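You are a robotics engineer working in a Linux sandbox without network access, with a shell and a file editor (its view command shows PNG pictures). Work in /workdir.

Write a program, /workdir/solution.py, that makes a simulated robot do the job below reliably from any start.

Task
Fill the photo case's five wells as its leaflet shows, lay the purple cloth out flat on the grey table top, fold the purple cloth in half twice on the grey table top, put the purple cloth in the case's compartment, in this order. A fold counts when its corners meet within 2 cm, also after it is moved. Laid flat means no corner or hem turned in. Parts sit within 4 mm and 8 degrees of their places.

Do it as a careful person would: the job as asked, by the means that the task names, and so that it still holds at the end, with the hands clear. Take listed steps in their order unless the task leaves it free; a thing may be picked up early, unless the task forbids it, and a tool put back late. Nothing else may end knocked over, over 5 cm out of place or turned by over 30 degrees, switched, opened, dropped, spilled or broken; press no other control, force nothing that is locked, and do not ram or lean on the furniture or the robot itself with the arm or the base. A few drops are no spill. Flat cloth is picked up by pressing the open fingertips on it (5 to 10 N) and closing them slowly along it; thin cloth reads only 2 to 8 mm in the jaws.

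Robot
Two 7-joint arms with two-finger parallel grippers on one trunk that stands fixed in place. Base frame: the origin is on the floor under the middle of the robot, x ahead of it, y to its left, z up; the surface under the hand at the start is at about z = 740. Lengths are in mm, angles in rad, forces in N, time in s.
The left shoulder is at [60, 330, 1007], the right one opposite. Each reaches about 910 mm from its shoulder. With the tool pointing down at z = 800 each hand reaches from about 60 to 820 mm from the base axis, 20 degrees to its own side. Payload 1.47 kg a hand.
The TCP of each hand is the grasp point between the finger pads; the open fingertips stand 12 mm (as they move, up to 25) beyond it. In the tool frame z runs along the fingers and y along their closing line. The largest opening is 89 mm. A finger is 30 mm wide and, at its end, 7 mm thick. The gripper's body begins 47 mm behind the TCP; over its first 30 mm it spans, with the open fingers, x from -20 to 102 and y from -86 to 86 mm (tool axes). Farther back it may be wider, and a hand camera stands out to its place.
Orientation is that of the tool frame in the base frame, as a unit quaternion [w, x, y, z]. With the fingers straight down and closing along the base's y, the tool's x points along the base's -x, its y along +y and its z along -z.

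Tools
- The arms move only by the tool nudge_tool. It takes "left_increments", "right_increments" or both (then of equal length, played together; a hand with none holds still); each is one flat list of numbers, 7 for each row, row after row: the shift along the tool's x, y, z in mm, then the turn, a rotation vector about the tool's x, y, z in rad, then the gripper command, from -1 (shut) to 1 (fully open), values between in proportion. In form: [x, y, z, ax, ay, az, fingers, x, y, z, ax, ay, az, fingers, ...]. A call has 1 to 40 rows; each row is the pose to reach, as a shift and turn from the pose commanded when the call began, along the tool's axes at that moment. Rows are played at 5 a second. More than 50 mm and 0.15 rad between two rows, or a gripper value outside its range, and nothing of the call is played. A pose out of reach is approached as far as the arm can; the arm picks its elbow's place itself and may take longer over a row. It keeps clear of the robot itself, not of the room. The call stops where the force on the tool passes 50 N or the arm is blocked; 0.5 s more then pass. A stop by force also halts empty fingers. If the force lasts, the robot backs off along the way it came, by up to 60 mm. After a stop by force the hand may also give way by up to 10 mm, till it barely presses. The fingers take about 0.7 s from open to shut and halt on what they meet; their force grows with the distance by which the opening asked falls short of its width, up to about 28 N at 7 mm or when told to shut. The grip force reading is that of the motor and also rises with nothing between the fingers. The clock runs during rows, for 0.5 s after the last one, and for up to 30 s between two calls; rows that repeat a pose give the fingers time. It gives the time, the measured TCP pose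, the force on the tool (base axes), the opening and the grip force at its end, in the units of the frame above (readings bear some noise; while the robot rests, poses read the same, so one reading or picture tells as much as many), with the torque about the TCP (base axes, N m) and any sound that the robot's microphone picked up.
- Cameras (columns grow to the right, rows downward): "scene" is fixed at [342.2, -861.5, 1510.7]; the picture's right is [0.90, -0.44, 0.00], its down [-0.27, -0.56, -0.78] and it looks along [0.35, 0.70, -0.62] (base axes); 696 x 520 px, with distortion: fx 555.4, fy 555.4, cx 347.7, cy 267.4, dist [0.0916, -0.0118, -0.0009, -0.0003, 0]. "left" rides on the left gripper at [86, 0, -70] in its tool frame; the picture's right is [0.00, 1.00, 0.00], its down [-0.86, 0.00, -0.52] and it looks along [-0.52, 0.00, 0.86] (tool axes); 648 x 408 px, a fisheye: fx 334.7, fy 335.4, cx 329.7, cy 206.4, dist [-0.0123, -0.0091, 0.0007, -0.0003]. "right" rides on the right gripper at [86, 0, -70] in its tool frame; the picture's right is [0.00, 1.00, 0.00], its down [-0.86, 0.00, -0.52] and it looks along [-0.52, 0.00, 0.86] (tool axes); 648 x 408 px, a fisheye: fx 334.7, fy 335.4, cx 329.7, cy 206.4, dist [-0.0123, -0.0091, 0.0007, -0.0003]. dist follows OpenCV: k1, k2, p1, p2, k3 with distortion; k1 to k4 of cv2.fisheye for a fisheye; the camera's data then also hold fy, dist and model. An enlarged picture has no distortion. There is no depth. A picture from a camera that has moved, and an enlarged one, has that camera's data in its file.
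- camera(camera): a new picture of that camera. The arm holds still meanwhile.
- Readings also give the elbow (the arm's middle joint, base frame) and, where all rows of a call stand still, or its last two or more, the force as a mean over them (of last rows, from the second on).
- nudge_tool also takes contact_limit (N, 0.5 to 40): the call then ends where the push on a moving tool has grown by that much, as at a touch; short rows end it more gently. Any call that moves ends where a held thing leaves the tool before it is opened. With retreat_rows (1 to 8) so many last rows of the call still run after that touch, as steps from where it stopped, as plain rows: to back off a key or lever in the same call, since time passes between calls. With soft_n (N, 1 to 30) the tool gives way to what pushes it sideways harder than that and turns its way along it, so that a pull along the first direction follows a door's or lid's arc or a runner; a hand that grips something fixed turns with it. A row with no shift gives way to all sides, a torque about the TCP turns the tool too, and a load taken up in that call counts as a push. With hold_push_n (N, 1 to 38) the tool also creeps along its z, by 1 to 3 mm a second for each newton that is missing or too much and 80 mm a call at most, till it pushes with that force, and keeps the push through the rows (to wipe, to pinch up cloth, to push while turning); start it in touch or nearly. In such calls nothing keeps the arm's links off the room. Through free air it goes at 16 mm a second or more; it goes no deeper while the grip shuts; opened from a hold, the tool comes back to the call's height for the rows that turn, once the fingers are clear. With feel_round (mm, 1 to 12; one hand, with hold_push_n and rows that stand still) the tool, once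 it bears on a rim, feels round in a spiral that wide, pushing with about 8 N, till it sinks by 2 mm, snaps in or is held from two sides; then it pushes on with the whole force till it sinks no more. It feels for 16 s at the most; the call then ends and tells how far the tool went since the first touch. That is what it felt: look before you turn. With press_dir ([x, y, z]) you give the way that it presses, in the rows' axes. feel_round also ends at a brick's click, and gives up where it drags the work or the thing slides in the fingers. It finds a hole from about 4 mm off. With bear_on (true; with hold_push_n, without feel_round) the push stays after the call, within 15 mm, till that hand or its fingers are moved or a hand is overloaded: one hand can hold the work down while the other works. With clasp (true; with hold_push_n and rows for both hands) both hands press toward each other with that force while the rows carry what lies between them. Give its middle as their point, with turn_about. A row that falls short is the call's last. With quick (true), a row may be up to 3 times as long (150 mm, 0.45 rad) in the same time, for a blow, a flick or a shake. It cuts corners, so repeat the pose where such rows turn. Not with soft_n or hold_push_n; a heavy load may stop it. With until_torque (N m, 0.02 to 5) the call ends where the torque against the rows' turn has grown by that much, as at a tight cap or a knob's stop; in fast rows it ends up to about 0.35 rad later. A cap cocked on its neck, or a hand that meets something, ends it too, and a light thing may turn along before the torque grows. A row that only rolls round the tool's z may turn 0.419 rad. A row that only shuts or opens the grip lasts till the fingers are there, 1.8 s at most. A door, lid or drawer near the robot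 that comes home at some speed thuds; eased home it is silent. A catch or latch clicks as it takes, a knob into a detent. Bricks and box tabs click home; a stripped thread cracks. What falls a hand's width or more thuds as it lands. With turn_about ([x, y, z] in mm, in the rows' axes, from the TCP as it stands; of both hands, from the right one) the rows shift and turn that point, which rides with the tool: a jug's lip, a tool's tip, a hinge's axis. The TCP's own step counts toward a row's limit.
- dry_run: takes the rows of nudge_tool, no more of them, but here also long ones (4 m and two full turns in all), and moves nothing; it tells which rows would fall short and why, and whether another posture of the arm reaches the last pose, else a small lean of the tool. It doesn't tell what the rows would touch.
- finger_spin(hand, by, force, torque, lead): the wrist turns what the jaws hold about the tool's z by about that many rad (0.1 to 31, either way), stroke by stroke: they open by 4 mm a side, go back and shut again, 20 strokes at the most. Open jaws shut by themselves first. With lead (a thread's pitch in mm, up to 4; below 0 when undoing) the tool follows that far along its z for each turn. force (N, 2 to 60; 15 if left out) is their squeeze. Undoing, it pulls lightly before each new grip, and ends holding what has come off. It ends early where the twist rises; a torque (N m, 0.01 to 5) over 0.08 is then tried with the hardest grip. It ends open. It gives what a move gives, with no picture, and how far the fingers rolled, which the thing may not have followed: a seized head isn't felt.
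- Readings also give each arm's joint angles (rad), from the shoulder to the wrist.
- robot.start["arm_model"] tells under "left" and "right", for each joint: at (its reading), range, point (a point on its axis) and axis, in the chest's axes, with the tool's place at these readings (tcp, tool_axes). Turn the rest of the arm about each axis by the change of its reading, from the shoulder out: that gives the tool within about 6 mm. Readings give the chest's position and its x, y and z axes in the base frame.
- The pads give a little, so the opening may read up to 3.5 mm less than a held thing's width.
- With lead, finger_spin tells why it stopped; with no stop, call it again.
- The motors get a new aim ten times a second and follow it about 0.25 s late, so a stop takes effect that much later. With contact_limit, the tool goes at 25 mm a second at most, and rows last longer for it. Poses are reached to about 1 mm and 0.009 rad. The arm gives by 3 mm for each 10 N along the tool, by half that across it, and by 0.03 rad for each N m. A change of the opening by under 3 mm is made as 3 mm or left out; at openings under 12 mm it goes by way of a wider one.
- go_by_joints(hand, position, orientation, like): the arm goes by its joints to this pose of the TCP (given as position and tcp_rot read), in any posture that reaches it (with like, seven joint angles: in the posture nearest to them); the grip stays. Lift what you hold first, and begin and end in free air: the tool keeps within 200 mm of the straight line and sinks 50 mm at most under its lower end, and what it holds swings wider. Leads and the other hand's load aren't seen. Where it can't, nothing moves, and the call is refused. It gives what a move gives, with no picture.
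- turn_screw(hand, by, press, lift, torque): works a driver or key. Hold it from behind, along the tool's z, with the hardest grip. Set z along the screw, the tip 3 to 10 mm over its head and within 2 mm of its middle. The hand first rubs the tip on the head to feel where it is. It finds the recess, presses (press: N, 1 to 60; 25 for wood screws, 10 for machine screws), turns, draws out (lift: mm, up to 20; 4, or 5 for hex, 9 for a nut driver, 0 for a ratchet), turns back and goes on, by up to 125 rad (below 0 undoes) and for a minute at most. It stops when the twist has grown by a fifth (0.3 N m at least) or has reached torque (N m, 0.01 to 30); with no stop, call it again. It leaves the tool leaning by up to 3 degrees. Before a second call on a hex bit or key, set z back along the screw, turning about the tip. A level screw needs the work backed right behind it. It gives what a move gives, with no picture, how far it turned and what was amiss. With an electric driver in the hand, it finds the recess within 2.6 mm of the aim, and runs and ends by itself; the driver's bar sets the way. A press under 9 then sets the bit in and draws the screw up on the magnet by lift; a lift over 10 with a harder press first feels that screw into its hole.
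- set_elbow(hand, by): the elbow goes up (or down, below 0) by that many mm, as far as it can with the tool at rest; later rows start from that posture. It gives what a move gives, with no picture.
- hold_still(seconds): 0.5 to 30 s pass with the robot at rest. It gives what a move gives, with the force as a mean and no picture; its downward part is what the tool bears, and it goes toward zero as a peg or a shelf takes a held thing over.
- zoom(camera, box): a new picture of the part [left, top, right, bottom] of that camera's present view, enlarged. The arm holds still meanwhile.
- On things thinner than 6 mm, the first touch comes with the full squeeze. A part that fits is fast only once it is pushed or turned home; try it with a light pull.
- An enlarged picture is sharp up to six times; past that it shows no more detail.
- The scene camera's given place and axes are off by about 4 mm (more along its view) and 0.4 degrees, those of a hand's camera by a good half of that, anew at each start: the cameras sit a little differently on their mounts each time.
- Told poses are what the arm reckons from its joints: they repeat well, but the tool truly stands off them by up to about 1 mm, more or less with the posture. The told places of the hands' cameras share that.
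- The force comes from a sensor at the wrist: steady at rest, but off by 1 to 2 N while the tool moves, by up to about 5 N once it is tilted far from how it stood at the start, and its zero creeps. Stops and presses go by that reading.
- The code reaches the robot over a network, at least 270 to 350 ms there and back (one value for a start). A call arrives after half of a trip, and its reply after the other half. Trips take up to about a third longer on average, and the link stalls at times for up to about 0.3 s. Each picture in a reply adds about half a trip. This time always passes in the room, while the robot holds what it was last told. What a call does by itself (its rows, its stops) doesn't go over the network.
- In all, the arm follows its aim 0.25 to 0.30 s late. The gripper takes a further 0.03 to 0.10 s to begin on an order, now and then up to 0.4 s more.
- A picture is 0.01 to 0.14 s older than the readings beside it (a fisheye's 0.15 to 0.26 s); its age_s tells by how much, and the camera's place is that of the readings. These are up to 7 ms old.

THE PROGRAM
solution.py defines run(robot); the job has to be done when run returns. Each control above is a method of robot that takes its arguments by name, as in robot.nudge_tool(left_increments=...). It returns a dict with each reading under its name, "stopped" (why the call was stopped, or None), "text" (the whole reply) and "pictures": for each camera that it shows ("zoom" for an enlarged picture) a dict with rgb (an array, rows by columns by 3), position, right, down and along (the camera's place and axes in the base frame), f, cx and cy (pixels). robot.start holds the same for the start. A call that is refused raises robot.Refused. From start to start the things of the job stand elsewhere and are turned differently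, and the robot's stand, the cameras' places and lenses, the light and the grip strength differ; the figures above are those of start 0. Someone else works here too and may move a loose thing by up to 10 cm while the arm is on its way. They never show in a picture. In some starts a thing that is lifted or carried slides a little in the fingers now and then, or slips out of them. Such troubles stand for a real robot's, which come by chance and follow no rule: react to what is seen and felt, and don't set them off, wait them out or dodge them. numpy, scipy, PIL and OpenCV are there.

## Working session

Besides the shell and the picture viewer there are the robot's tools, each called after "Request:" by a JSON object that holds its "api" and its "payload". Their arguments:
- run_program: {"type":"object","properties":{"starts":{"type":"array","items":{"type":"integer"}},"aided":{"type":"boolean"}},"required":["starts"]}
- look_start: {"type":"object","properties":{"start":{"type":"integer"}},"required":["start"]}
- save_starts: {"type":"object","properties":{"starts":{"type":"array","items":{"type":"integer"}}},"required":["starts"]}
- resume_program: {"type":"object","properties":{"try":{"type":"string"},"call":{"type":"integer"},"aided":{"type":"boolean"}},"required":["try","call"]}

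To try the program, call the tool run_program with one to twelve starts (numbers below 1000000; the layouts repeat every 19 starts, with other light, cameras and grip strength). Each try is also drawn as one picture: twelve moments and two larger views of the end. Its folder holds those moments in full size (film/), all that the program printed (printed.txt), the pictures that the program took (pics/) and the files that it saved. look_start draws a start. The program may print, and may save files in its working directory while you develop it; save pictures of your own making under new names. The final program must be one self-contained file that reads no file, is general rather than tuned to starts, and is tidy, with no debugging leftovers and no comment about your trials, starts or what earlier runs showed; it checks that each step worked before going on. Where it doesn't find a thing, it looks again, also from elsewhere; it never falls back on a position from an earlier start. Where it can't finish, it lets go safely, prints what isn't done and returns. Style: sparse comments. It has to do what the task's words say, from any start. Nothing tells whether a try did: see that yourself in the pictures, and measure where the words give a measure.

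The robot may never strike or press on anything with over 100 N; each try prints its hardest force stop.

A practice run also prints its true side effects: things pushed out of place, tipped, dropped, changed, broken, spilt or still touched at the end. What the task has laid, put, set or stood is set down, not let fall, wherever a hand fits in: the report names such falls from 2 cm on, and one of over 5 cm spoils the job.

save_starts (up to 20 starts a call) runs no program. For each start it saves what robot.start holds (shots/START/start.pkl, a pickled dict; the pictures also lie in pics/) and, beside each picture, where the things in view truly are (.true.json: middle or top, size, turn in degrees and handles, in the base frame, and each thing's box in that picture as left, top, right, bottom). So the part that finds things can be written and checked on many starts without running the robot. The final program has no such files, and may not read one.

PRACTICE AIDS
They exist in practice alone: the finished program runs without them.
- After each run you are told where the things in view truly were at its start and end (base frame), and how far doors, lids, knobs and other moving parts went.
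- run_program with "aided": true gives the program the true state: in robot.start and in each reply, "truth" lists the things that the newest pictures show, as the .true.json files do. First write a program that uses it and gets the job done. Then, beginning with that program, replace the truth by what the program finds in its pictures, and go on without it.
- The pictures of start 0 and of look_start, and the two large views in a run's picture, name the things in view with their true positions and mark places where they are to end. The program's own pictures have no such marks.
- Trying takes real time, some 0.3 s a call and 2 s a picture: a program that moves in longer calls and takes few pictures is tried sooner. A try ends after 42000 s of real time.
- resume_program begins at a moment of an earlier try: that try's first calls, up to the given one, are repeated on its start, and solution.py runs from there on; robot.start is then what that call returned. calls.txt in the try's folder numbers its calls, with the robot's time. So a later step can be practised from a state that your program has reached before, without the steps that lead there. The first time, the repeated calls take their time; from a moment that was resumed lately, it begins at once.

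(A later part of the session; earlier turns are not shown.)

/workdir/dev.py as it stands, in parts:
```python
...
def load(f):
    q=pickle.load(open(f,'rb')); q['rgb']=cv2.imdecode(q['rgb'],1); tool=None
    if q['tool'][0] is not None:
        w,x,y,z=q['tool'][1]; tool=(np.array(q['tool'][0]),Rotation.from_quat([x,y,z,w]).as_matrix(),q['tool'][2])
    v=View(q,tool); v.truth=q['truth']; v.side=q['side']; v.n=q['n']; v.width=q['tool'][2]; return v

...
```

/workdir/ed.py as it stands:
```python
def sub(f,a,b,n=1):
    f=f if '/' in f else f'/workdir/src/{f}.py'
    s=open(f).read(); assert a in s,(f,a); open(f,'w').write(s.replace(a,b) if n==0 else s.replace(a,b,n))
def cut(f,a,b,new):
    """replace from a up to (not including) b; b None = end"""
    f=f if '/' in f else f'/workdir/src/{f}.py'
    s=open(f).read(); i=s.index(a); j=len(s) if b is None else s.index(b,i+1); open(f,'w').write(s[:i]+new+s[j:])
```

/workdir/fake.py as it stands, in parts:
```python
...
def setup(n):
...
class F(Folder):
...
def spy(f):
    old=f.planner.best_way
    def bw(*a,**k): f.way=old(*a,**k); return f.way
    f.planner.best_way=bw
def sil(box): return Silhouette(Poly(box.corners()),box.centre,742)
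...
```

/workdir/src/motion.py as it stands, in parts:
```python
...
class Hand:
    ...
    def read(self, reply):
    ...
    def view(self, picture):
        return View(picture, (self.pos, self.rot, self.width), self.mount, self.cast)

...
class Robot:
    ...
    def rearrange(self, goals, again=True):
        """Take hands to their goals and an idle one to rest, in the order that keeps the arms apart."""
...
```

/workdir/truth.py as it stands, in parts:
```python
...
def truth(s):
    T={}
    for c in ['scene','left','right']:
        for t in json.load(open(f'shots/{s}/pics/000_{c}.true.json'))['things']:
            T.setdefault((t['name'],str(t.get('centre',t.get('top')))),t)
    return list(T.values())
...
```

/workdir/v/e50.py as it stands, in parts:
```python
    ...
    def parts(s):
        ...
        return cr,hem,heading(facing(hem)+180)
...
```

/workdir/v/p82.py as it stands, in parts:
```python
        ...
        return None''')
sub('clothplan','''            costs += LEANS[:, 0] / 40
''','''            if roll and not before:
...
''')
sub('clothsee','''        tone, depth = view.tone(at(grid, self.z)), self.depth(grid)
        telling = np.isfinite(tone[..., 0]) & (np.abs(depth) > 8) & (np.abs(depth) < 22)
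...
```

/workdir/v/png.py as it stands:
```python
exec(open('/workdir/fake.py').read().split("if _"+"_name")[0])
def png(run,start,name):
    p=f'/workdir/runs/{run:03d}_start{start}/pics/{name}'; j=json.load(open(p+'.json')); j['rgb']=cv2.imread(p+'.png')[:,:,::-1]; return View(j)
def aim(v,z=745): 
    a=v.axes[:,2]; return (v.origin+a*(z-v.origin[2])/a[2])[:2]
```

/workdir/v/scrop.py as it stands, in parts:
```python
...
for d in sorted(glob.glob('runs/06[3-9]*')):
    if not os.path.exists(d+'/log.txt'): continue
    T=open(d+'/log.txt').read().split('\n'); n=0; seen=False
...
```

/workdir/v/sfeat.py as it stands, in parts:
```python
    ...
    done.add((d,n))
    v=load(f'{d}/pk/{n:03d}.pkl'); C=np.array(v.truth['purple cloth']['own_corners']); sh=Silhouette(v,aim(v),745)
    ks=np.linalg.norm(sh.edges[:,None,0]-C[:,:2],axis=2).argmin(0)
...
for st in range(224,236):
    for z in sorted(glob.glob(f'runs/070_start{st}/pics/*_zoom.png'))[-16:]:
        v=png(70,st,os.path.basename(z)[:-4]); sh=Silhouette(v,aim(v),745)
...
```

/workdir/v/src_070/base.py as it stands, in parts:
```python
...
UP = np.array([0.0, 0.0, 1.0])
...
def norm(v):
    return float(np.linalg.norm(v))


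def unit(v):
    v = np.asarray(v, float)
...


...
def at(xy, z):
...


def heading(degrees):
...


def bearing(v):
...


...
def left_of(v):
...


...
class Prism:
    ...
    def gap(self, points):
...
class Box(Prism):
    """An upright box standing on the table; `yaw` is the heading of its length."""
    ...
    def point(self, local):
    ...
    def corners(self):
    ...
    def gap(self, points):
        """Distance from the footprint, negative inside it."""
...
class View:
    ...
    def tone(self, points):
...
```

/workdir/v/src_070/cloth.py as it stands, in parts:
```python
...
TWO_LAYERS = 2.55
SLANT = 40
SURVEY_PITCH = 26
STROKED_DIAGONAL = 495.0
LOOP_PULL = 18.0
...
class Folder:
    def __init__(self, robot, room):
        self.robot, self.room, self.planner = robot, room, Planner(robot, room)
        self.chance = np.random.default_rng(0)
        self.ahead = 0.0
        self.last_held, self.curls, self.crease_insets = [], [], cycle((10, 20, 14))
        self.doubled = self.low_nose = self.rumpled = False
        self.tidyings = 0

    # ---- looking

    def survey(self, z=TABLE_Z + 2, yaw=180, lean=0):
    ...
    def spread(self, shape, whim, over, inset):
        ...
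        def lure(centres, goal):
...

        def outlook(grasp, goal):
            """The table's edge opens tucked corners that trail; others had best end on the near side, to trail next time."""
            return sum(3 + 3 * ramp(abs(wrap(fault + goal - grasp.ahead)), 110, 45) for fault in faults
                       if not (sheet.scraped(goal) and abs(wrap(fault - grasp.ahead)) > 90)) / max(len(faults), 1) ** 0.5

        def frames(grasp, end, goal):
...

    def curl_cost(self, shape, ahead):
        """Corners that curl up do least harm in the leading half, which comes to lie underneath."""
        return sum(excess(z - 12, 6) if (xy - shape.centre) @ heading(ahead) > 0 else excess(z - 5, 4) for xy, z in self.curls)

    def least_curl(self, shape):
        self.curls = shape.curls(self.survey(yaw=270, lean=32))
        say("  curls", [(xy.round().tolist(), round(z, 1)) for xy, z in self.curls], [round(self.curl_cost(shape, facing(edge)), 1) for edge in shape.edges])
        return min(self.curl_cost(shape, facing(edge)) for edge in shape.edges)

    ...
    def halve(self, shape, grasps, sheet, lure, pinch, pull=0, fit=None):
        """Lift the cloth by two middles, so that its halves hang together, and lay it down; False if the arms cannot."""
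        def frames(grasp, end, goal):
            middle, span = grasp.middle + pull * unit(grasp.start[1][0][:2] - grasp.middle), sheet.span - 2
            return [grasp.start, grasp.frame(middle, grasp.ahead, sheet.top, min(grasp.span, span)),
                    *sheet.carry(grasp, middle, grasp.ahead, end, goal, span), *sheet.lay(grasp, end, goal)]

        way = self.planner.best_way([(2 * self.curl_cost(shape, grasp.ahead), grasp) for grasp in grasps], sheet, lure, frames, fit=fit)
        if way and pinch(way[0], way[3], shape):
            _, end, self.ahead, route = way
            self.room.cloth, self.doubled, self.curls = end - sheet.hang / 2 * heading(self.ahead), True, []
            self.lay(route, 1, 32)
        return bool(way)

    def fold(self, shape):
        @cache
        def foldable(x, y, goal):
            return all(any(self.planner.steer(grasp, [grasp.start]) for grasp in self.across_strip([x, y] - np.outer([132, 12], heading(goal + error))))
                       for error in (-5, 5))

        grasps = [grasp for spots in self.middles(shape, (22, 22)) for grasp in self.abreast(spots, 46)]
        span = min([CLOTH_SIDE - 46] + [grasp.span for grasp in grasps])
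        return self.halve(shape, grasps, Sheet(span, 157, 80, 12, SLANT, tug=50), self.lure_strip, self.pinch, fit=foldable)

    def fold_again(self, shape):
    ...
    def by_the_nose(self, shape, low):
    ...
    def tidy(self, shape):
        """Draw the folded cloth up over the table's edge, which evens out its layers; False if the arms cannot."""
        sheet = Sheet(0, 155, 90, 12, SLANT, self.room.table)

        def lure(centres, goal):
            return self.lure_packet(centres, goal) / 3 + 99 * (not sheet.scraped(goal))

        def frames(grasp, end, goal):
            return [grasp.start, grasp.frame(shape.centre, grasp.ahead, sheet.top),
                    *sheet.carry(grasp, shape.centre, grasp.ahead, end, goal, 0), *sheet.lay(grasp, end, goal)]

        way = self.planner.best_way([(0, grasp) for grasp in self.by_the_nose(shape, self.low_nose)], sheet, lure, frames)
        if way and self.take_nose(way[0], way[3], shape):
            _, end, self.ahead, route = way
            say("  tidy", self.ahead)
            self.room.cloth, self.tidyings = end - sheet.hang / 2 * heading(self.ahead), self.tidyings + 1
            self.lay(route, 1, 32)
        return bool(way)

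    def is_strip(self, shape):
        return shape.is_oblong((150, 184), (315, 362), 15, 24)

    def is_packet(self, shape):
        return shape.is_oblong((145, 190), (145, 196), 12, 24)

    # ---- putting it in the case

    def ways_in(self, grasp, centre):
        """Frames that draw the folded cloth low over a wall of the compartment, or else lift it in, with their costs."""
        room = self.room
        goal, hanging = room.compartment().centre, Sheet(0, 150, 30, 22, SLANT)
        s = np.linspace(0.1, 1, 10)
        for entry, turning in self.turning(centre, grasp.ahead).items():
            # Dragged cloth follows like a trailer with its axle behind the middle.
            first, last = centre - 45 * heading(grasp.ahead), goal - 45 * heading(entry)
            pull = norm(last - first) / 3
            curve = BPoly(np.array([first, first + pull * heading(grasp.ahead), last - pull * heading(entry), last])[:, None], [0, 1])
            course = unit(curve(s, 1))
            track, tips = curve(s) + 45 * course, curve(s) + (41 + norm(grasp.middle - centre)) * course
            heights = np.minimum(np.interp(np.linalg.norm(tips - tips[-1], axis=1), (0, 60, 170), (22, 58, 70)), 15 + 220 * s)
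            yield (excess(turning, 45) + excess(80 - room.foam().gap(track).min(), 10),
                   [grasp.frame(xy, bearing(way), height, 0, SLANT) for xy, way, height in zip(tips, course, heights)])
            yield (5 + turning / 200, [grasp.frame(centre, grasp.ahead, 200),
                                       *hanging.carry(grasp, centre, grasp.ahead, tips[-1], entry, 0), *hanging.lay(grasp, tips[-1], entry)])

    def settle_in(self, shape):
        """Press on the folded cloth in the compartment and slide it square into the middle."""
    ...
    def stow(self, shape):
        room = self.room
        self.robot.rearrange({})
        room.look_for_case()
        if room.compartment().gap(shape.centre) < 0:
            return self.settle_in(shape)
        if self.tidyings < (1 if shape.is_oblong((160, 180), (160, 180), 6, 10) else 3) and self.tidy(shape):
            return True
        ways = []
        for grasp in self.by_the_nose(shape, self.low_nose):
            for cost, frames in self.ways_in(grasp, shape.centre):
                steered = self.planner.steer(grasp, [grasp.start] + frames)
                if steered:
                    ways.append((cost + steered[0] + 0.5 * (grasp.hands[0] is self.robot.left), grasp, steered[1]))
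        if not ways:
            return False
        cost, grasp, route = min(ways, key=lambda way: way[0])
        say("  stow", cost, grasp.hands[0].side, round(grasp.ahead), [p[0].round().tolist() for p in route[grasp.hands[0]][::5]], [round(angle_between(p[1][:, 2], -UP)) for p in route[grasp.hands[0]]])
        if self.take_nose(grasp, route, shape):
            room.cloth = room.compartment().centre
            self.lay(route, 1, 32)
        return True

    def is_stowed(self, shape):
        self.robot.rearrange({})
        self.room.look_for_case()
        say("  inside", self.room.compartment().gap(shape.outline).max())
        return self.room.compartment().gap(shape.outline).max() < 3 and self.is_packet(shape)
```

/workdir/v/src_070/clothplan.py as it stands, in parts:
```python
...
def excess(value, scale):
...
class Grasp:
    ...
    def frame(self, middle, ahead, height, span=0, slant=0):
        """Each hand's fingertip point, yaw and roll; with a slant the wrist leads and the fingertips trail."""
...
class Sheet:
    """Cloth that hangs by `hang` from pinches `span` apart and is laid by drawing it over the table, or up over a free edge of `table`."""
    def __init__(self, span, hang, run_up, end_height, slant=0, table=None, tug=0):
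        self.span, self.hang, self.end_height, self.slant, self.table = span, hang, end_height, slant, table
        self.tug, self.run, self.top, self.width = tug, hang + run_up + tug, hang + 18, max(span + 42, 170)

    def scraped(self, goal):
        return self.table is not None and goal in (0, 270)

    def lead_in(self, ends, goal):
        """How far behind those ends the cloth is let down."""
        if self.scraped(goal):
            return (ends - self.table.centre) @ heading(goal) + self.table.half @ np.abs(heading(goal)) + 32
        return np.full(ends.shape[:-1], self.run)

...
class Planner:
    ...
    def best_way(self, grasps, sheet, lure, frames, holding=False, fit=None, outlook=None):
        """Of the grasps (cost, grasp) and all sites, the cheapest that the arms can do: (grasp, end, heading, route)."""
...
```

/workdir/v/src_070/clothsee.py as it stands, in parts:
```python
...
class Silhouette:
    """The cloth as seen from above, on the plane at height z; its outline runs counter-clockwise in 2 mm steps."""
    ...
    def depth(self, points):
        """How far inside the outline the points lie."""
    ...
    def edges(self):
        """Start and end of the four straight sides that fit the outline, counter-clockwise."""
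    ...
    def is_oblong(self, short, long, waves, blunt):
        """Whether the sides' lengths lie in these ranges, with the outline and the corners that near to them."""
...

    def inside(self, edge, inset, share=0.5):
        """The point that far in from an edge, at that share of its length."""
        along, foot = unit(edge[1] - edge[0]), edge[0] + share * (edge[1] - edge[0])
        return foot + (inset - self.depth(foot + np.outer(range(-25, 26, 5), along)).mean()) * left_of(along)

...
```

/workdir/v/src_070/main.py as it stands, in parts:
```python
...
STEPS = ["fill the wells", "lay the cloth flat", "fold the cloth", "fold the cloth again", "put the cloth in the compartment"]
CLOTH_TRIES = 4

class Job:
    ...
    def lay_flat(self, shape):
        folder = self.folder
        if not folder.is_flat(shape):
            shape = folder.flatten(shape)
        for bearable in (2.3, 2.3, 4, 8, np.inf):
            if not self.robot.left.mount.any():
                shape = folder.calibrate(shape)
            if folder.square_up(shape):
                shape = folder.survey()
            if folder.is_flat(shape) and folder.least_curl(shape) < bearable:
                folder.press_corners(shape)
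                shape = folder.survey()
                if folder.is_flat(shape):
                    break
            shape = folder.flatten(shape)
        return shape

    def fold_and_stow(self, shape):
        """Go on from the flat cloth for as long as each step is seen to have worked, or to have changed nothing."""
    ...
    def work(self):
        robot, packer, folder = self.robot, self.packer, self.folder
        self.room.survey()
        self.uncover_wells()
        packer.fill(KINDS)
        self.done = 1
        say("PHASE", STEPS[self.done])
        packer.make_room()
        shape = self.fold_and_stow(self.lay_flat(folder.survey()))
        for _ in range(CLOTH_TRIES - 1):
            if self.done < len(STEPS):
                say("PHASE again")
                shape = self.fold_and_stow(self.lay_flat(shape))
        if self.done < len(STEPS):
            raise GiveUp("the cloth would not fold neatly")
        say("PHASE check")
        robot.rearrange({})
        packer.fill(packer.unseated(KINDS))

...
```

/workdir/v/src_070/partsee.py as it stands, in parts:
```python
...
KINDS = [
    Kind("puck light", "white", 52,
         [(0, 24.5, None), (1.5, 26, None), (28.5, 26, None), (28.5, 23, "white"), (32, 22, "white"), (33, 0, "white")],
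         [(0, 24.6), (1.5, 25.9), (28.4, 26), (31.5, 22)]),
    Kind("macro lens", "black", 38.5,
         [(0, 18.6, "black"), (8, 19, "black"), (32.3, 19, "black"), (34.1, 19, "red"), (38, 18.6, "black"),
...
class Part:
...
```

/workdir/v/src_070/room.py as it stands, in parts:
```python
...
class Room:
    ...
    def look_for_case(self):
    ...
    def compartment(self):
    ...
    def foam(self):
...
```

```bash
cd /workdir
cat > v/p87.py <<'E'
from ed import *
sub('clothsee','''    def inside(self, edge''','''    def is_tucked(self):
        """Whether the top layer ends well short of a corner, and shades the layer below."""
        for corner, after, before in zip(self.edges[:, 0], self.edges[:, 1], np.roll(self.edges[:, 0], 1, 0)):
            inward = unit(unit(after - corner) + unit(before - corner))
            band = corner + np.arange(12, 36, 0.5)[:, None, None] * inward + np.linspace(-2, 2, 5)[:, None] * left_of(inward)
            shade = self.view.tone(at(band, self.z))[..., 2].mean(1)
            steps = np.nan_to_num(shade[6:] - shade[:-6]) * (self.depth(band[:-6, 2]) > 2)
            say("  step", steps.max() * 100)
            if steps.max() > 0.14:
                return True
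        return False

    def inside(self, edge''')
sub('clothplan','''self.tug, self.run, self.top, self.width = tug, hang + run_up + tug, hang + 18, max(span + 42, 170)
''','''self.tug, self.run, self.top, self.width = tug, hang + run_up + tug, hang + 18, max(span + 42, 170)
        self.margins = {0: 32, 270: 32}
''')
sub('clothplan','goal in (0, 270)','goal in self.margins')
sub('clothplan','@ np.abs(heading(goal)) + 32','@ np.abs(heading(goal)) + self.margins[goal]')
sub('cloth','SLANT = 40\n','SLANT = 40\nSTAND_FRONT = 163.0\n')
sub('cloth','''        self.tidyings = 0

''','''        self.tidyings, self.fussy = 0, True

''')
cut('cloth','    def curl_cost(','    def least_curl(','''    def curl_cost(self, shape, ahead, scraped=True):
        """A curled corner stays raised on top; in the leading half it may turn under, unless the table's edge opens it."""
        return sum(excess(z - 8, 6 if scraped else 2) if (xy - shape.centre) @ heading(ahead) > 0 else excess(z - 6, 5)
                   for xy, z in self.curls)

''')
sub('cloth','''        way = self.planner.best_way([(2 * self.curl_cost(shape, grasp.ahead), grasp) for grasp in grasps], sheet, lure, frames, fit=fit)
''','''        def outlook(grasp, goal):
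            return 2 * (self.curl_cost(shape, grasp.ahead, sheet.scraped(goal)) + sheet.scraped(goal))

        way = self.planner.best_way([(0, grasp) for grasp in grasps], sheet, lure, frames, fit=fit, outlook=outlook)
''')
sub('cloth','''        return self.halve(shape, grasps, Sheet(span, 157, 80, 12, SLANT, tug=50), self.lure_strip, self.pinch, fit=foldable)
''','''        table = self.room.table
        sheet = Sheet(span, 157, 80, 12, SLANT, table if max(z for _, z in self.curls + [(None, 0)]) > 9 else None, tug=50)
        sheet.margins = {0: min(32, (table.centre[0] - table.half[0] - STAND_FRONT) / 2 + 2)}
        return self.halve(shape, grasps, sheet, self.lure_strip, self.pinch, fit=foldable)
''')
sub('cloth','''        way = self.planner.best_way([(0, grasp) for grasp in self.by_the_nose(shape, self.low_nose)], sheet, lure, frames)
''','''        grasps = self.by_the_nose(shape, self.low_nose)
        for grasp in grasps:
            grasp.pitch_play = 7
        way = self.planner.best_way([(0, grasp) for grasp in grasps], sheet, lure, frames)
''')
cut('cloth','    def is_strip(','    # ---- putting','''    def is_strip(self, shape):
        return shape.is_oblong((150, 184), (315, 362), 15, 24) and not (self.fussy and shape.is_tucked())

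    def is_packet(self, shape):
        return shape.is_oblong((145, 190), (145, 196), 12, 24)

    def is_neat(self, shape):
        return shape.is_oblong((160, 183), (160, 183), 7, 10.5) and not shape.is_tucked()

''')
sub('cloth','''            yield (excess(turning, 45) + excess(80 - room.foam().gap(track).min(), 10),
                   [grasp.frame(xy, bearing(way), height, 0, SLANT) for xy, way, height in zip(tips, course, heights)])
''','''            for righting in (0, 20, 32):
                yield (excess(turning, 45) + excess(80 - room.foam().gap(track).min(), 10) + righting / 20,
                       [grasp.frame(xy, bearing(way), height, 0, slant)
                        for xy, way, height, slant in zip(tips, course, heights, SLANT - righting * s)])
''')
sub('cloth','yield (5 + turning / 200','yield (9 + turning / 200')
sub('cloth','''            return self.settle_in(shape)
        if self.tidyings < (1 if shape.is_oblong((160, 180), (160, 180), 6, 10) else 3) and self.tidy(shape):
            return True
''','''            return not self.is_inside(shape) and self.settle_in(shape)
        if self.tidyings < (1 if self.is_neat(shape) else 3) and self.tidy(shape):
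            return True
        if self.fussy and not self.is_neat(shape):
            return False
''')
cut('cloth','    def is_stowed(',None,'''    def is_inside(self, shape):
        say("  inside", self.room.compartment().gap(shape.outline).max())
        return self.room.compartment().gap(shape.outline).max() < 3

    def is_stowed(self, shape):
        self.robot.rearrange({})
        self.room.look_for_case()
        return self.is_inside(shape) and (self.is_neat if self.fussy else self.is_packet)(shape)
''')
cut('main','        shape = self.fold_and_stow(self.lay_flat(folder.survey()))','        if self.done < len(STEPS):\n            raise','''        shape = folder.survey()
        for folder.fussy in FUSSY_TRIES:
            if self.done < len(STEPS):
                say("PHASE again")
                shape = self.fold_and_stow(self.lay_flat(shape))
''')
sub('main','CLOTH_TRIES = 4','FUSSY_TRIES = (True, True, True, False, False)')
sub('main','(2.3, 2.3, 4, 8, np.inf)','(2.6, 2.6, 4, 8, np.inf)')
E
./py v/p87.py
cat > v/stowt.py <<'E'
exec(open('/workdir/v/png.py').read())
W=[(-108,68),(-134,1),(-76,-8),(-135,-70),(-76,-70)]
for n in map(int,sys.argv[1:]):
    b,room=setup(n); f=F(b,room); spy(f); front=room.table.centre[0]-398; left=room.table.centre[1]+460
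    for k,w in zip(KINDS,W): room.parts[k]=Part(k,at(room.case.point(w),752+k.height/2),UP)
    print('== layout',n,'comp',room.compartment().centre.round(),round(room.case.yaw),'brink',round(front),'left',round(left))
    b.rearrange=lambda g:0; room.look_for_case=lambda:0
    y=max(room.case.corners()[:,1].max()+90,0); box=Box(np.array([470,y])-70*heading(295),295,165,168); f.ahead=295
    if n==2: v=png(70,230,'390_zoom'); s=Silhouette(v,aim(v),749)
    else: s=sil(box)
    if not f.tidy(s): print('NO TIDY'); continue
    box=Box(f.way[1]-70*heading(f.way[2]),f.way[2],165,168); f.ahead=f.way[2]; f.tidyings=1
    for f.low_nose in (False,True):
        if not f.stow(sil(box)): print('NO STOW')
E
(./py v/stowt.py 0 1 2 3 4 5 6 7 8 > v/o1.txt 2>&1 &) ; ./py v/stowt.py 9 10 11 12 13 14 15 16 17 18 > v/o2.txt 2>&1; sleep 12; cat v/o1.txt v/o2.txt | grep -vE "step|oblong" | cut -c1-190
```

```text
== layout 0 comp [ 617. -127.] 6 brink 301 left 450
  way 1.7 [('l', [471.0, 80.0], -155)] -65 -> [560.0, 195.0] 270 [[0, 5, 5, 5, 5, 5, 5]]
  stow 0.1 right -90 [[560.0, 176.0, 767.0], [603.0, -15.0, 829.0], [626.0, -212.0, 781.0]] [40, 40, 40, 40, 40, 40, 40, 40, 40, 40, 40]
  stow 0.4 right -90 [[560.0, 199.0, 773.0], [600.0, -0.0, 832.0], [625.0, -201.0, 781.0]] [8, 20, 30, 30, 30, 30, 30, 30, 30, 30, 40]
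== layout 1 comp [ 627. -297.] -8 brink 301 left 300
  way 3.0 [('l', [471.0, -3.0], -155)] -65 -> [620.0, 50.0] 270 [[-20, -17, -17, -17, -17, -16, -16]]
  stow 0.1 right -90 [[620.0, 31.0, 767.0], [646.0, -174.0, 829.0], [615.0, -382.0, 781.0]] [40, 40, 40, 40, 40, 40, 40, 40, 40, 40, 40]
  stow 0.4 right -90 [[620.0, 54.0, 773.0], [644.0, -160.0, 832.0], [617.0, -371.0, 781.0]] [8, 20, 30, 30, 30, 30, 30, 30, 30, 30, 40]
== layout 2 comp [ 535. -250.] 9 brink 251 left 350
  way 4.2 [('r', [483.0, -89.0], -163)] -73 -> [485.0, 10.0] 0 [[-10, -10, -9, -9, -9, -9, -9, -9, -8]]
  stow 5.3 right 0 [[503.0, 1.0, 769.0], [540.0, -182.0, 827.0], [545.0, -335.0, 783.0]] [44, 52, 52, 52, 52, 52, 52, 52, 52, 52, 41]
  stow 4.1 right 0 [[481.0, 10.0, 773.0], [542.0, -163.0, 831.0], [547.0, -323.0, 781.0]] [8, 24, 36, 36, 36, 36, 36, 36, 36, 36, 40]
== layout 3 comp [485. -49.] 84 brink 201 left 450
  way 1.4 [('l', [471.0, 161.0], -155)] -65 -> [485.0, 195.0] 270 [[0, 5, 5, 5, 5, 5, 5]]
  stow 1.3 right -90 [[485.0, 176.0, 767.0], [499.0, 22.0, 828.0], [477.0, -121.0, 787.0]] [40, 40, 40, 40, 40, 40, 40, 40, 40, 30, 8]
  stow 1.6 right -90 [[485.0, 199.0, 773.0], [498.0, 37.0, 831.0], [478.0, -111.0, 787.0]] [8, 20, 30, 30, 30, 30, 30, 30, 30, 30, 8]
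== layout 4 comp [ 576. -157.] -3 brink 201 left 450
  way 1.5 [('l', [471.0, 50.0], -155)] -65 -> [545.0, 195.0] 270 [[0, 5, 5, 5, 5, 5, 5]]
  stow 0.1 right -90 [[545.0, 176.0, 767.0], [582.0, -30.0, 829.0], [571.0, -242.0, 781.0]] [40, 40, 40, 40, 40, 40, 40, 40, 40, 40, 40]
  stow 0.5 right -90 [[545.0, 199.0, 773.0], [580.0, -16.0, 832.0], [572.0, -231.0, 781.0]] [8, 20, 30, 30, 30, 30, 30, 30, 30, 30, 40]
== layout 5 comp [372. -53.] 100 brink 201 left 450
  way 1.1 [('l', [471.0, 164.0], 25)] -65 -> [365.0, 200.0] 270 [[0, 0, 0, 0, 0, 0, 0]]
  stow 1.9 right -90 [[365.0, 181.0, 767.0], [351.0, 26.0, 831.0], [383.0, -126.0, 788.0]] [40, 38, 36, 34, 32, 30, 37, 35, 33, 31, 12]
  stow 1.9 right -90 [[365.0, 204.0, 773.0], [352.0, 39.0, 832.0], [383.0, -113.0, 787.0]] [8, 17, 24, 20, 27, 24, 21, 18, 14, 11, 8]
== layout 6 comp [ 568. -209.] -14 brink 251 left 400
  way 1.9 [('l', [471.0, 38.0], -155)] -65 -> [560.0, 145.0] 270 [[-10, -10, -9, -9, -9, -9, -8]]
  stow 0.2 right -90 [[560.0, 126.0, 767.0], [600.0, -84.0, 829.0], [547.0, -292.0, 781.0]] [40, 40, 40, 40, 40, 40, 40, 40, 40, 40, 40]
  stow 0.7 right -90 [[560.0, 149.0, 773.0], [600.0, -69.0, 833.0], [550.0, -281.0, 781.0]] [8, 20, 32, 32, 32, 32, 32, 32, 32, 32, 40]
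== layout 7 comp [485. -70.] 44 brink 201 left 450
  way 1.8 [('l', [471.0, 173.0], 25)] -65 -> [365.0, 200.0] 270 [[0, 0, 0, 0, 0, 0, 0]]
  stow 1.0 right -90 [[365.0, 181.0, 767.0], [401.0, -2.0, 829.0], [545.0, -131.0, 781.0]] [40, 40, 40, 40, 40, 40, 40, 40, 40, 40, 40]
  stow 1.6 right -90 [[365.0, 204.0, 773.0], [397.0, 11.0, 833.0], [537.0, -123.0, 781.0]] [8, 20, 30, 32, 32, 32, 32, 32, 32, 32, 40]
== layout 8 comp [ 507. -162.] 179 brink 301 left 450
  way 1.2 [('l', [471.0, 35.0], 25)] -65 -> [440.0, 200.0] 270 [[0, 0, 0, 0, 0, 0, 0]]
  stow 0.2 right -90 [[440.0, 181.0, 767.0], [505.0, -28.0, 829.0], [505.0, -247.0, 781.0]] [40, 40, 40, 40, 40, 40, 40, 40, 40, 40, 40]
  stow 0.6 right -90 [[440.0, 204.0, 773.0], [502.0, -13.0, 832.0], [506.0, -236.0, 781.0]] [8, 20, 30, 30, 30, 30, 30, 30, 30, 30, 40]
== layout 9 comp [ 479. -286.] 16 brink 201 left 300
  way 3.0 [('l', [471.0, -3.0], -155)] -65 -> [365.0, 100.0] 270 [[-20, -17, -17, -17, -17, -16, -16]]
  stow 0.1 right -90 [[365.0, 81.0, 767.0], [434.0, -142.0, 829.0], [502.0, -368.0, 781.0]] [40, 40, 40, 40, 40, 40, 40, 40, 40, 40, 40]
  stow 0.5 right -90 [[365.0, 104.0, 773.0], [430.0, -128.0, 832.0], [499.0, -358.0, 781.0]] [8, 20, 30, 30, 30, 30, 30, 30, 30, 30, 40]
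== layout 10 comp [588. -97.] 93 brink 251 left 400
  way 1.2 [('l', [471.0, 108.0], 25)] -65 -> [560.0, 145.0] 270 [[0, 0, 0, 0, 0, 0, 0]]
  stow 1.7 right -90 [[560.0, 126.0, 767.0], [584.0, -20.0, 832.0], [592.0, -170.0, 787.0]] [40, 37, 34, 30, 27, 24, 21, 18, 14, 11, 8]
  stow 1.8 right -90 [[560.0, 149.0, 773.0], [583.0, -9.0, 832.0], [591.0, -159.0, 787.0]] [8, 17, 24, 30, 27, 24, 21, 18, 14, 11, 8]
== layout 11 comp [ 544. -153.] 22 brink 251 left 400
  way 1.1 [('l', [471.0, 76.0], 25)] -65 -> [395.0, 150.0] 270 [[0, 0, 0, 0, 0, 0, 0]]
  stow 0.3 right -90 [[395.0, 131.0, 767.0], [494.0, -46.0, 829.0], [576.0, -232.0, 781.0]] [40, 40, 40, 40, 40, 40, 40, 40, 40, 40, 40]
  stow 0.6 right -90 [[395.0, 154.0, 773.0], [488.0, -33.0, 832.0], [572.0, -222.0, 781.0]] [8, 20, 30, 30, 30, 30, 30, 30, 30, 30, 40]
== layout 12 comp [ 633. -222.] 3 brink 251 left 400
  way 3.2 [('l', [471.0, -3.0], -155)] -65 -> [590.0, 145.0] 270 [[-20, -17, -17, -17, -17, -16, -16]]
  stow 0.0 right -90 [[590.0, 126.0, 767.0], [624.0, -88.0, 829.0], [637.0, -307.0, 781.0]] [40, 40, 40, 40, 40, 40, 40, 40, 40, 40, 40]
  stow 0.4 right -90 [[590.0, 149.0, 773.0], [622.0, -73.0, 832.0], [637.0, -296.0, 781.0]] [8, 20, 30, 30, 30, 30, 30, 30, 30, 30, 40]
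== layout 13 comp [ 493. -184.] -4 brink 201 left 450
  way 1.8 [('l', [471.0, 27.0], -155)] -65 -> [485.0, 195.0] 270 [[-10, -10, -9, -9, -9, -9, -8]]
  stow 0.0 right -90 [[485.0, 176.0, 767.0], [502.0, -45.0, 829.0], [487.0, -269.0, 781.0]] [40, 40, 40, 40, 40, 40, 40, 40, 40, 40, 40]
  stow 0.4 right -90 [[485.0, 199.0, 773.0], [501.0, -30.0, 832.0], [488.0, -258.0, 781.0]] [8, 20, 30, 30, 30, 30, 30, 30, 30, 30, 40]
== layout 14 comp [ 472. -239.] -1 brink 201 left 400
  way 3.4 [('l', [471.0, -3.0], -155)] -65 -> [455.0, 150.0] 270 [[-20, -17, -17, -17, -17, -15, -16]]
  stow 0.0 right -90 [[455.0, 131.0, 767.0], [473.0, -95.0, 829.0], [470.0, -324.0, 781.0]] [40, 40, 40, 40, 40, 40, 40, 40, 40, 40, 40]
  stow 0.4 right -90 [[455.0, 154.0, 773.0], [472.0, -80.0, 832.0], [471.0, -313.0, 781.0]] [8, 20, 30, 30, 30, 30, 30, 30, 30, 30, 40]
== layout 15 comp [ 410. -112.] 163 brink 201 left 450
  way 1.3 [('l', [471.0, 111.0], 25)] -65 -> [410.0, 200.0] 270 [[0, 0, 0, 0, 0, 0, 0]]
  stow 0.2 right -90 [[410.0, 181.0, 767.0], [447.0, -8.0, 829.0], [386.0, -194.0, 781.0]] [40, 40, 40, 40, 40, 40, 40, 40, 40, 40, 40]
  stow 0.7 right -90 [[410.0, 204.0, 773.0], [447.0, 6.0, 833.0], [389.0, -183.0, 781.0]] [8, 20, 32, 32, 32, 32, 32, 32, 32, 32, 40]
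== layout 16 comp [561. -71.] 84 brink 251 left 450
  way 1.5 [('l', [471.0, 139.0], -155)] -65 -> [560.0, 195.0] 270 [[0, 5, 5, 5, 5, 5, 5]]
  stow 1.7 right -90 [[560.0, 176.0, 767.0], [574.0, 17.0, 833.0], [553.0, -143.0, 787.0]] [40, 37, 34, 30, 27, 24, 21, 18, 14, 11, 8]
  stow 1.7 right -90 [[560.0, 199.0, 773.0], [576.0, 30.0, 835.0], [556.0, -134.0, 788.0]] [8, 30, 28, 26, 24, 22, 20, 18, 16, 14, 12]
== layout 17 comp [612. -88.] 12 brink 250 left 500
  way 1.8 [('l', [471.0, 129.0], -155)] -65 -> [515.0, 245.0] 270 [[0, 5, 5, 5, 5, 5, 5]]
  stow 0.1 right -90 [[515.0, 226.0, 767.0], [582.0, 31.0, 829.0], [630.0, -171.0, 781.0]] [40, 40, 40, 40, 40, 40, 40, 40, 40, 40, 40]
  stow 0.5 right -90 [[515.0, 249.0, 773.0], [578.0, 45.0, 832.0], [628.0, -161.0, 781.0]] [8, 20, 30, 30, 30, 30, 30, 30, 30, 30, 40]
== layout 18 comp [ 615. -196.] 9 brink 351 left 400
  way 3.2 [('l', [471.0, 16.0], -155)] -65 -> [590.0, 145.0] 270 [[-20, -17, -17, -17, -17, -16, -16]]
  stow 0.0 right -90 [[590.0, 126.0, 767.0], [594.0, -77.0, 829.0], [629.0, -280.0, 781.0]] [40, 40, 40, 40, 40, 40, 40, 40, 40, 40, 40]
  stow 0.4 right -90 [[590.0, 149.0, 773.0], [594.0, -62.0, 832.0], [627.0, -270.0, 781.0]] [8, 20, 30, 30, 30, 30, 30, 30, 30, 30, 40]
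```

```bash
cd /workdir; grep -c "is_neat" src/cloth.py; cat > v/t.py <<'E'
exec(open('/workdir/v/png.py').read())
import io,contextlib
def quiet(f,*a):
    with contextlib.redirect_stdout(io.StringIO()) as o: r=f(*a)
    return r,[float(l.split()[1]) for l in o.getvalue().split('\n') if 'step' in l]
done=set(); n_all=0
for d in sorted(glob.glob('runs/06[569]*')):
    for l in open(d+'/log.txt').read().split('\n'):
        if l.startswith('[') : n=int(l[1:l.index(']')])
        if l.startswith('survey'):
            sh=float(l.split(']')[1].split()[0])
            if 23<sh<28 or 48<sh<54:
                v=load(f'{d}/pk/{n:03d}.pkl'); s=Silhouette(v,aim(v),745 if sh>40 else 750); C=np.array(v.truth['purple cloth']['own_corners'])
                if not quiet(s.is_oblong,(150,190),(150,362),12,20)[0]: continue
                r,st=quiet(s.is_tucked); n_all+=1
                D=np.sort(np.linalg.norm(C[:,None]-C,axis=2)[np.triu_indices(4,1)])
                if max(st)>7: print(d[5:],n,round(sh),r,st,D[:2].round() if sh>40 else D[-1].round())
for st in range(224,236):
    for z in sorted(glob.glob(f'runs/070_start{st}/pics/*_zoom.png'))[-14:]:
        v=png(70,st,os.path.basename(z)[:-4]); s=Silhouette(v,aim(v),750)
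        if 0.2<s.share<0.55 and quiet(s.is_oblong,(150,190),(150,362),12,24)[0]:
            r,q=quiet(s.is_tucked); n_all+=1
            if max(q)>7: print(st,z[-12:-9],round(s.share*100),r,q)
print(n_all)
E
./py v/t.py
```

```text
4
065_start163 122 51 True [43.9053] [ 5. 19.]
065_start163 194 51 True [1.253473, 3.6363378, 14.292559] [10. 36.]
065_start169 188 26 False [2.5047362, 3.9497197, 1.4396966, 7.6595693] 18.0
065_start175 159 26 False [2.1639407, 1.3048083, 2.537179, 7.9257727] 23.0
066_start178 279 26 False [0.6415099, 2.6271791, 1.6034305, 7.4402094] 7.0
066_start181 269 26 False [4.746151, 1.9592613, 3.7243843, 9.851008] 19.0
066_start181 319 25 False [1.6359091, 2.0540237, 11.360729, 1.5128195] 17.0
066_start182 277 50 False [3.0617952, 1.3511479, 2.6569037, 7.973835] [ 2. 11.]
066_start182 289 51 False [4.549551, 1.2916028, 2.487996, 7.9314113] [ 3. 10.]
066_start186 270 50 False [4.6095667, 1.376766, 2.7195156, 7.764986] [ 2. 14.]
066_start187 254 51 True [28.552809] [23. 29.]
066_start187 276 26 False [1.7340422, 0.69583654, 1.6298249, 8.507956] 31.0
066_start187 294 25 False [1.0564506, 1.8986106, 11.909485, 3.6580443] 31.0
066_start187 315 26 True [3.923893, 0.9518087, 15.289131] 29.0
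069_start214 279 25 False [1.6060561, 1.4192909, 1.671651, 7.842499] 10.0
069_start219 272 52 True [21.888632] [ 5. 26.]
069_start223 424 52 False [2.8361945, 8.534768, 1.6293287, 1.6640872] [ 5. 19.]
225 408 26 False [2.7390897, 7.4802637, 3.1408548, 1.8800006]
231 485 26 False [3.6570132, 1.9438148, 2.3876488, 11.038205]
199
```

```bash
cd /workdir; cp v/x_66.py v/x_71.py; cat >> v/x_71.py <<'E'
_halve0=Folder.halve
def _halve(self,shape,grasps,sheet,lure,pinch,*a,**k):
    if 'fit' in k and Spy.me.no in (380,382,383,389,390,393,397,398):
        sheet.table=self.room.table
        return _halve0(self,shape,grasps,sheet,lambda c,g:lure(c,g)+20*(not sheet.scraped(g)),pinch,*a,**k)
    return _halve0(self,shape,grasps,sheet,lure,pinch,*a,**k)
Folder.halve=_halve
Spy.cap=80*60
E
cat > v/t2.py <<'E'
exec(open('/workdir/v/png.py').read())
for n in (3,18,13):
  for curls in ([0,0,0,0],[13,0,0,0],[0,13,0,0],[0,0,13,0],[14,0,12,0]):
    b,room=setup(n); f=F(b,room); spy(f); front=room.table.centre[0]-398; left=room.table.centre[1]+460
    s=sil(Box([front+200,left-200],0,340,340)); f.curls=list(zip(s.edges[:,0],curls)); C=list(f.curls)
    print(n,curls,end=' '); f.fold(s); g=f.way[0]
    print('     roles',[('B' if (xy-s.centre)@heading(g.ahead)>0 else 'T')+str(z) for xy,z in C if z],'goal',f.way[2],'lowest x',min(round(p[0][0]) for r in f.way[3].values() for p in r))
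E
./py v/t2.py | cut -c1-130
```

```text
3 [0, 0, 0, 0]   way 1.9 [('r', [253.0, 250.0], 180), ('l', [549.0, 250.0], 180)] 270 -> [425.0, 130.0] 285 [[0, 0, 0, 0, 0, 0, 0]
     roles [] goal 285 lowest x 211
3 [13, 0, 0, 0]   way 5.8 [('r', [253.0, 250.0], 180), ('l', [549.0, 250.0], 180)] 270 -> [425.0, 130.0] 285 [[0, 0, 0, 0, 0, 0, 0
     roles ['T13'] goal 285 lowest x 211
3 [0, 13, 0, 0]   way 6.4 [('r', [401.0, 102.0], -90), ('l', [401.0, 398.0], -90)] 0 -> [425.0, 130.0] 285 [[0, 0, 0, 0, 0, 0, 0, 
     roles ['T13'] goal 285 lowest x 211
3 [0, 0, 13, 0]   way 7.5 [('r', [401.0, 102.0], 90), ('l', [401.0, 398.0], 90)] 0 -> [515.0, 265.0] 0 [[0, 9, 9, 9, 9, 9, 9], [0,
     roles ['B13'] goal 0 lowest x 182
3 [14, 0, 12, 0]   way 12.1 [('r', [401.0, 102.0], 90), ('l', [401.0, 398.0], 90)] 0 -> [515.0, 265.0] 0 [[0, 9, 9, 9, 9, 9, 9], [
     roles ['T14', 'B12'] goal 0 lowest x 182
18 [0, 0, 0, 0]   way 2.6 [('r', [551.0, 52.0], 90), ('l', [551.0, 348.0], 90)] 0 -> [620.0, 130.0] 15 [[0, 0, 0, 0, 0, 0, 0], [0,
     roles [] goal 15 lowest x 305
18 [13, 0, 0, 0]   way 6.5 [('r', [551.0, 52.0], 90), ('l', [551.0, 348.0], 90)] 0 -> [620.0, 130.0] 15 [[0, 0, 0, 0, 0, 0, 0], [0
     roles ['T13'] goal 15 lowest x 305
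18 [0, 13, 0, 0]   way 6.5 [('r', [551.0, 52.0], 90), ('l', [551.0, 348.0], 90)] 0 -> [620.0, 130.0] 15 [[0, 0, 0, 0, 0, 0, 0], [0
     roles ['T13'] goal 15 lowest x 305
18 [0, 0, 13, 0]   way 5.3 [('r', [551.0, 52.0], 90), ('l', [551.0, 348.0], 90)] 0 -> [560.0, 150.0] 0 [[0, 0, 0, 0, 0, 0, 0], [0,
     roles ['B13'] goal 0 lowest x 318
18 [14, 0, 12, 0]   way 9.9 [('r', [551.0, 52.0], 90), ('l', [551.0, 348.0], 90)] 0 -> [560.0, 150.0] 0 [[0, 0, 0, 0, 0, 0, 0], [0
     roles ['T14', 'B12'] goal 0 lowest x 318
13 [0, 0, 0, 0]   way 1.8 [('r', [253.0, 250.0], 180), ('l', [549.0, 250.0], 180)] 270 -> [515.0, 60.0] 285 [[0, 0, 0, 0, 0, 0, 0]
     roles [] goal 285 lowest x 253
13 [13, 0, 0, 0]   way 5.7 [('r', [253.0, 250.0], 180), ('l', [549.0, 250.0], 180)] 270 -> [515.0, 60.0] 285 [[0, 0, 0, 0, 0, 0, 0
     roles ['T13'] goal 285 lowest x 253
13 [0, 13, 0, 0]   way 5.8 [('r', [253.0, 250.0], 180), ('l', [549.0, 250.0], 180)] 90 -> [425.0, 270.0] 105 [[0, 0, 0, 0, 0, 0, 0
     roles ['T13'] goal 105 lowest x 253
13 [0, 0, 13, 0]   way 5.8 [('r', [253.0, 250.0], 180), ('l', [549.0, 250.0], 180)] 90 -> [425.0, 270.0] 105 [[0, 0, 0, 0, 0, 0, 0
     roles ['T13'] goal 105 lowest x 253
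13 [14, 0, 12, 0]   way 10.8 [('r', [401.0, 102.0], -90), ('l', [401.0, 398.0], 90)] 0 -> [515.0, 130.0] 0 [[0, 0, 0, 0, 0, 0, 0],
     roles ['T14', 'B12'] goal 0 lowest x 180
```

```bash
cd /workdir; ls; ls runs | tail -15; wc -l solution.py; diff -q solution.py v/final_070.py
```

```text
brief.py
build.py
corners.py
crop.py
dev.py
ed.py
exp.py
fake.py
fk.sh
flats.py
folds.py
grid.py
last.py
lay.py
lg.py
ll
lx
mkset.py
pics
pk.py
py
runs
seq.py
sheet.py
shots
show.py
solution.py
src
start0
story.py
surveys.py
t1.py
t2.py
t3.py
t4.py
t5.py
t6.py
t7.py
t8.py
t9.py
truth.py
v
zs
069_start221
069_start222
069_start223
070_start224
070_start225
070_start226
070_start227
070_start228
070_start229
070_start230
070_start231
070_start232
070_start233
070_start234
070_start235
2346 solution.py
```

```bash
cd /workdir; ls runs/070_start235; grep -r -l -i "UTC" runs/070_start235 runs/069_start223 --include=*.txt 2>/dev/null | head
```

```text
calls.txt
film
film.png
pics
printed.txt
solution.py
```

Request:
{"api": "look_start", "payload": {"start": 236}}

```text
t: 0.0
left_position: [447.5, 116.6, 989.1]
left_tcp_rot: [-0.001, 0.0, 1.0, 0.001]
left_ft_force: [0.0, 0.0, 0.0]
left_moment: [0.0, 0.0, 0.0]
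left_width: 88.7
left_grasp_force: 0.1
left_joint angles: [0.449, -0.101, 0.052, 2.089, 0.003, 1.155, -2.642]
left_elbow: [78.9, 318.0, 1304.1]
right_position: [410.6, -213.3, 1070.8]
right_tcp_rot: [0.002, -0.001, 1.0, 0.0]
right_ft_force: [0.0, 0.0, 0.0]
right_moment: [0.0, 0.0, 0.0]
right_width: 88.7
right_grasp_force: 0.1
right_joint angles: [1.375, -0.593, -0.784, 2.094, -0.408, 1.496, -2.428]
right_elbow: [70.9, -467.8, 1271.0]
chest position: [-0.0, 0.1, 1007.0]
chest axes: [[1.0, 0.0004, 0.0], [-0.0004, 1.0, 0.0], [0.0, 0.0, 1.0]]
pictures: runs/071_start236/pics/000_scene.png, runs/071_start236/pics/000_right.png, runs/071_start236/pics/000_left.png
```

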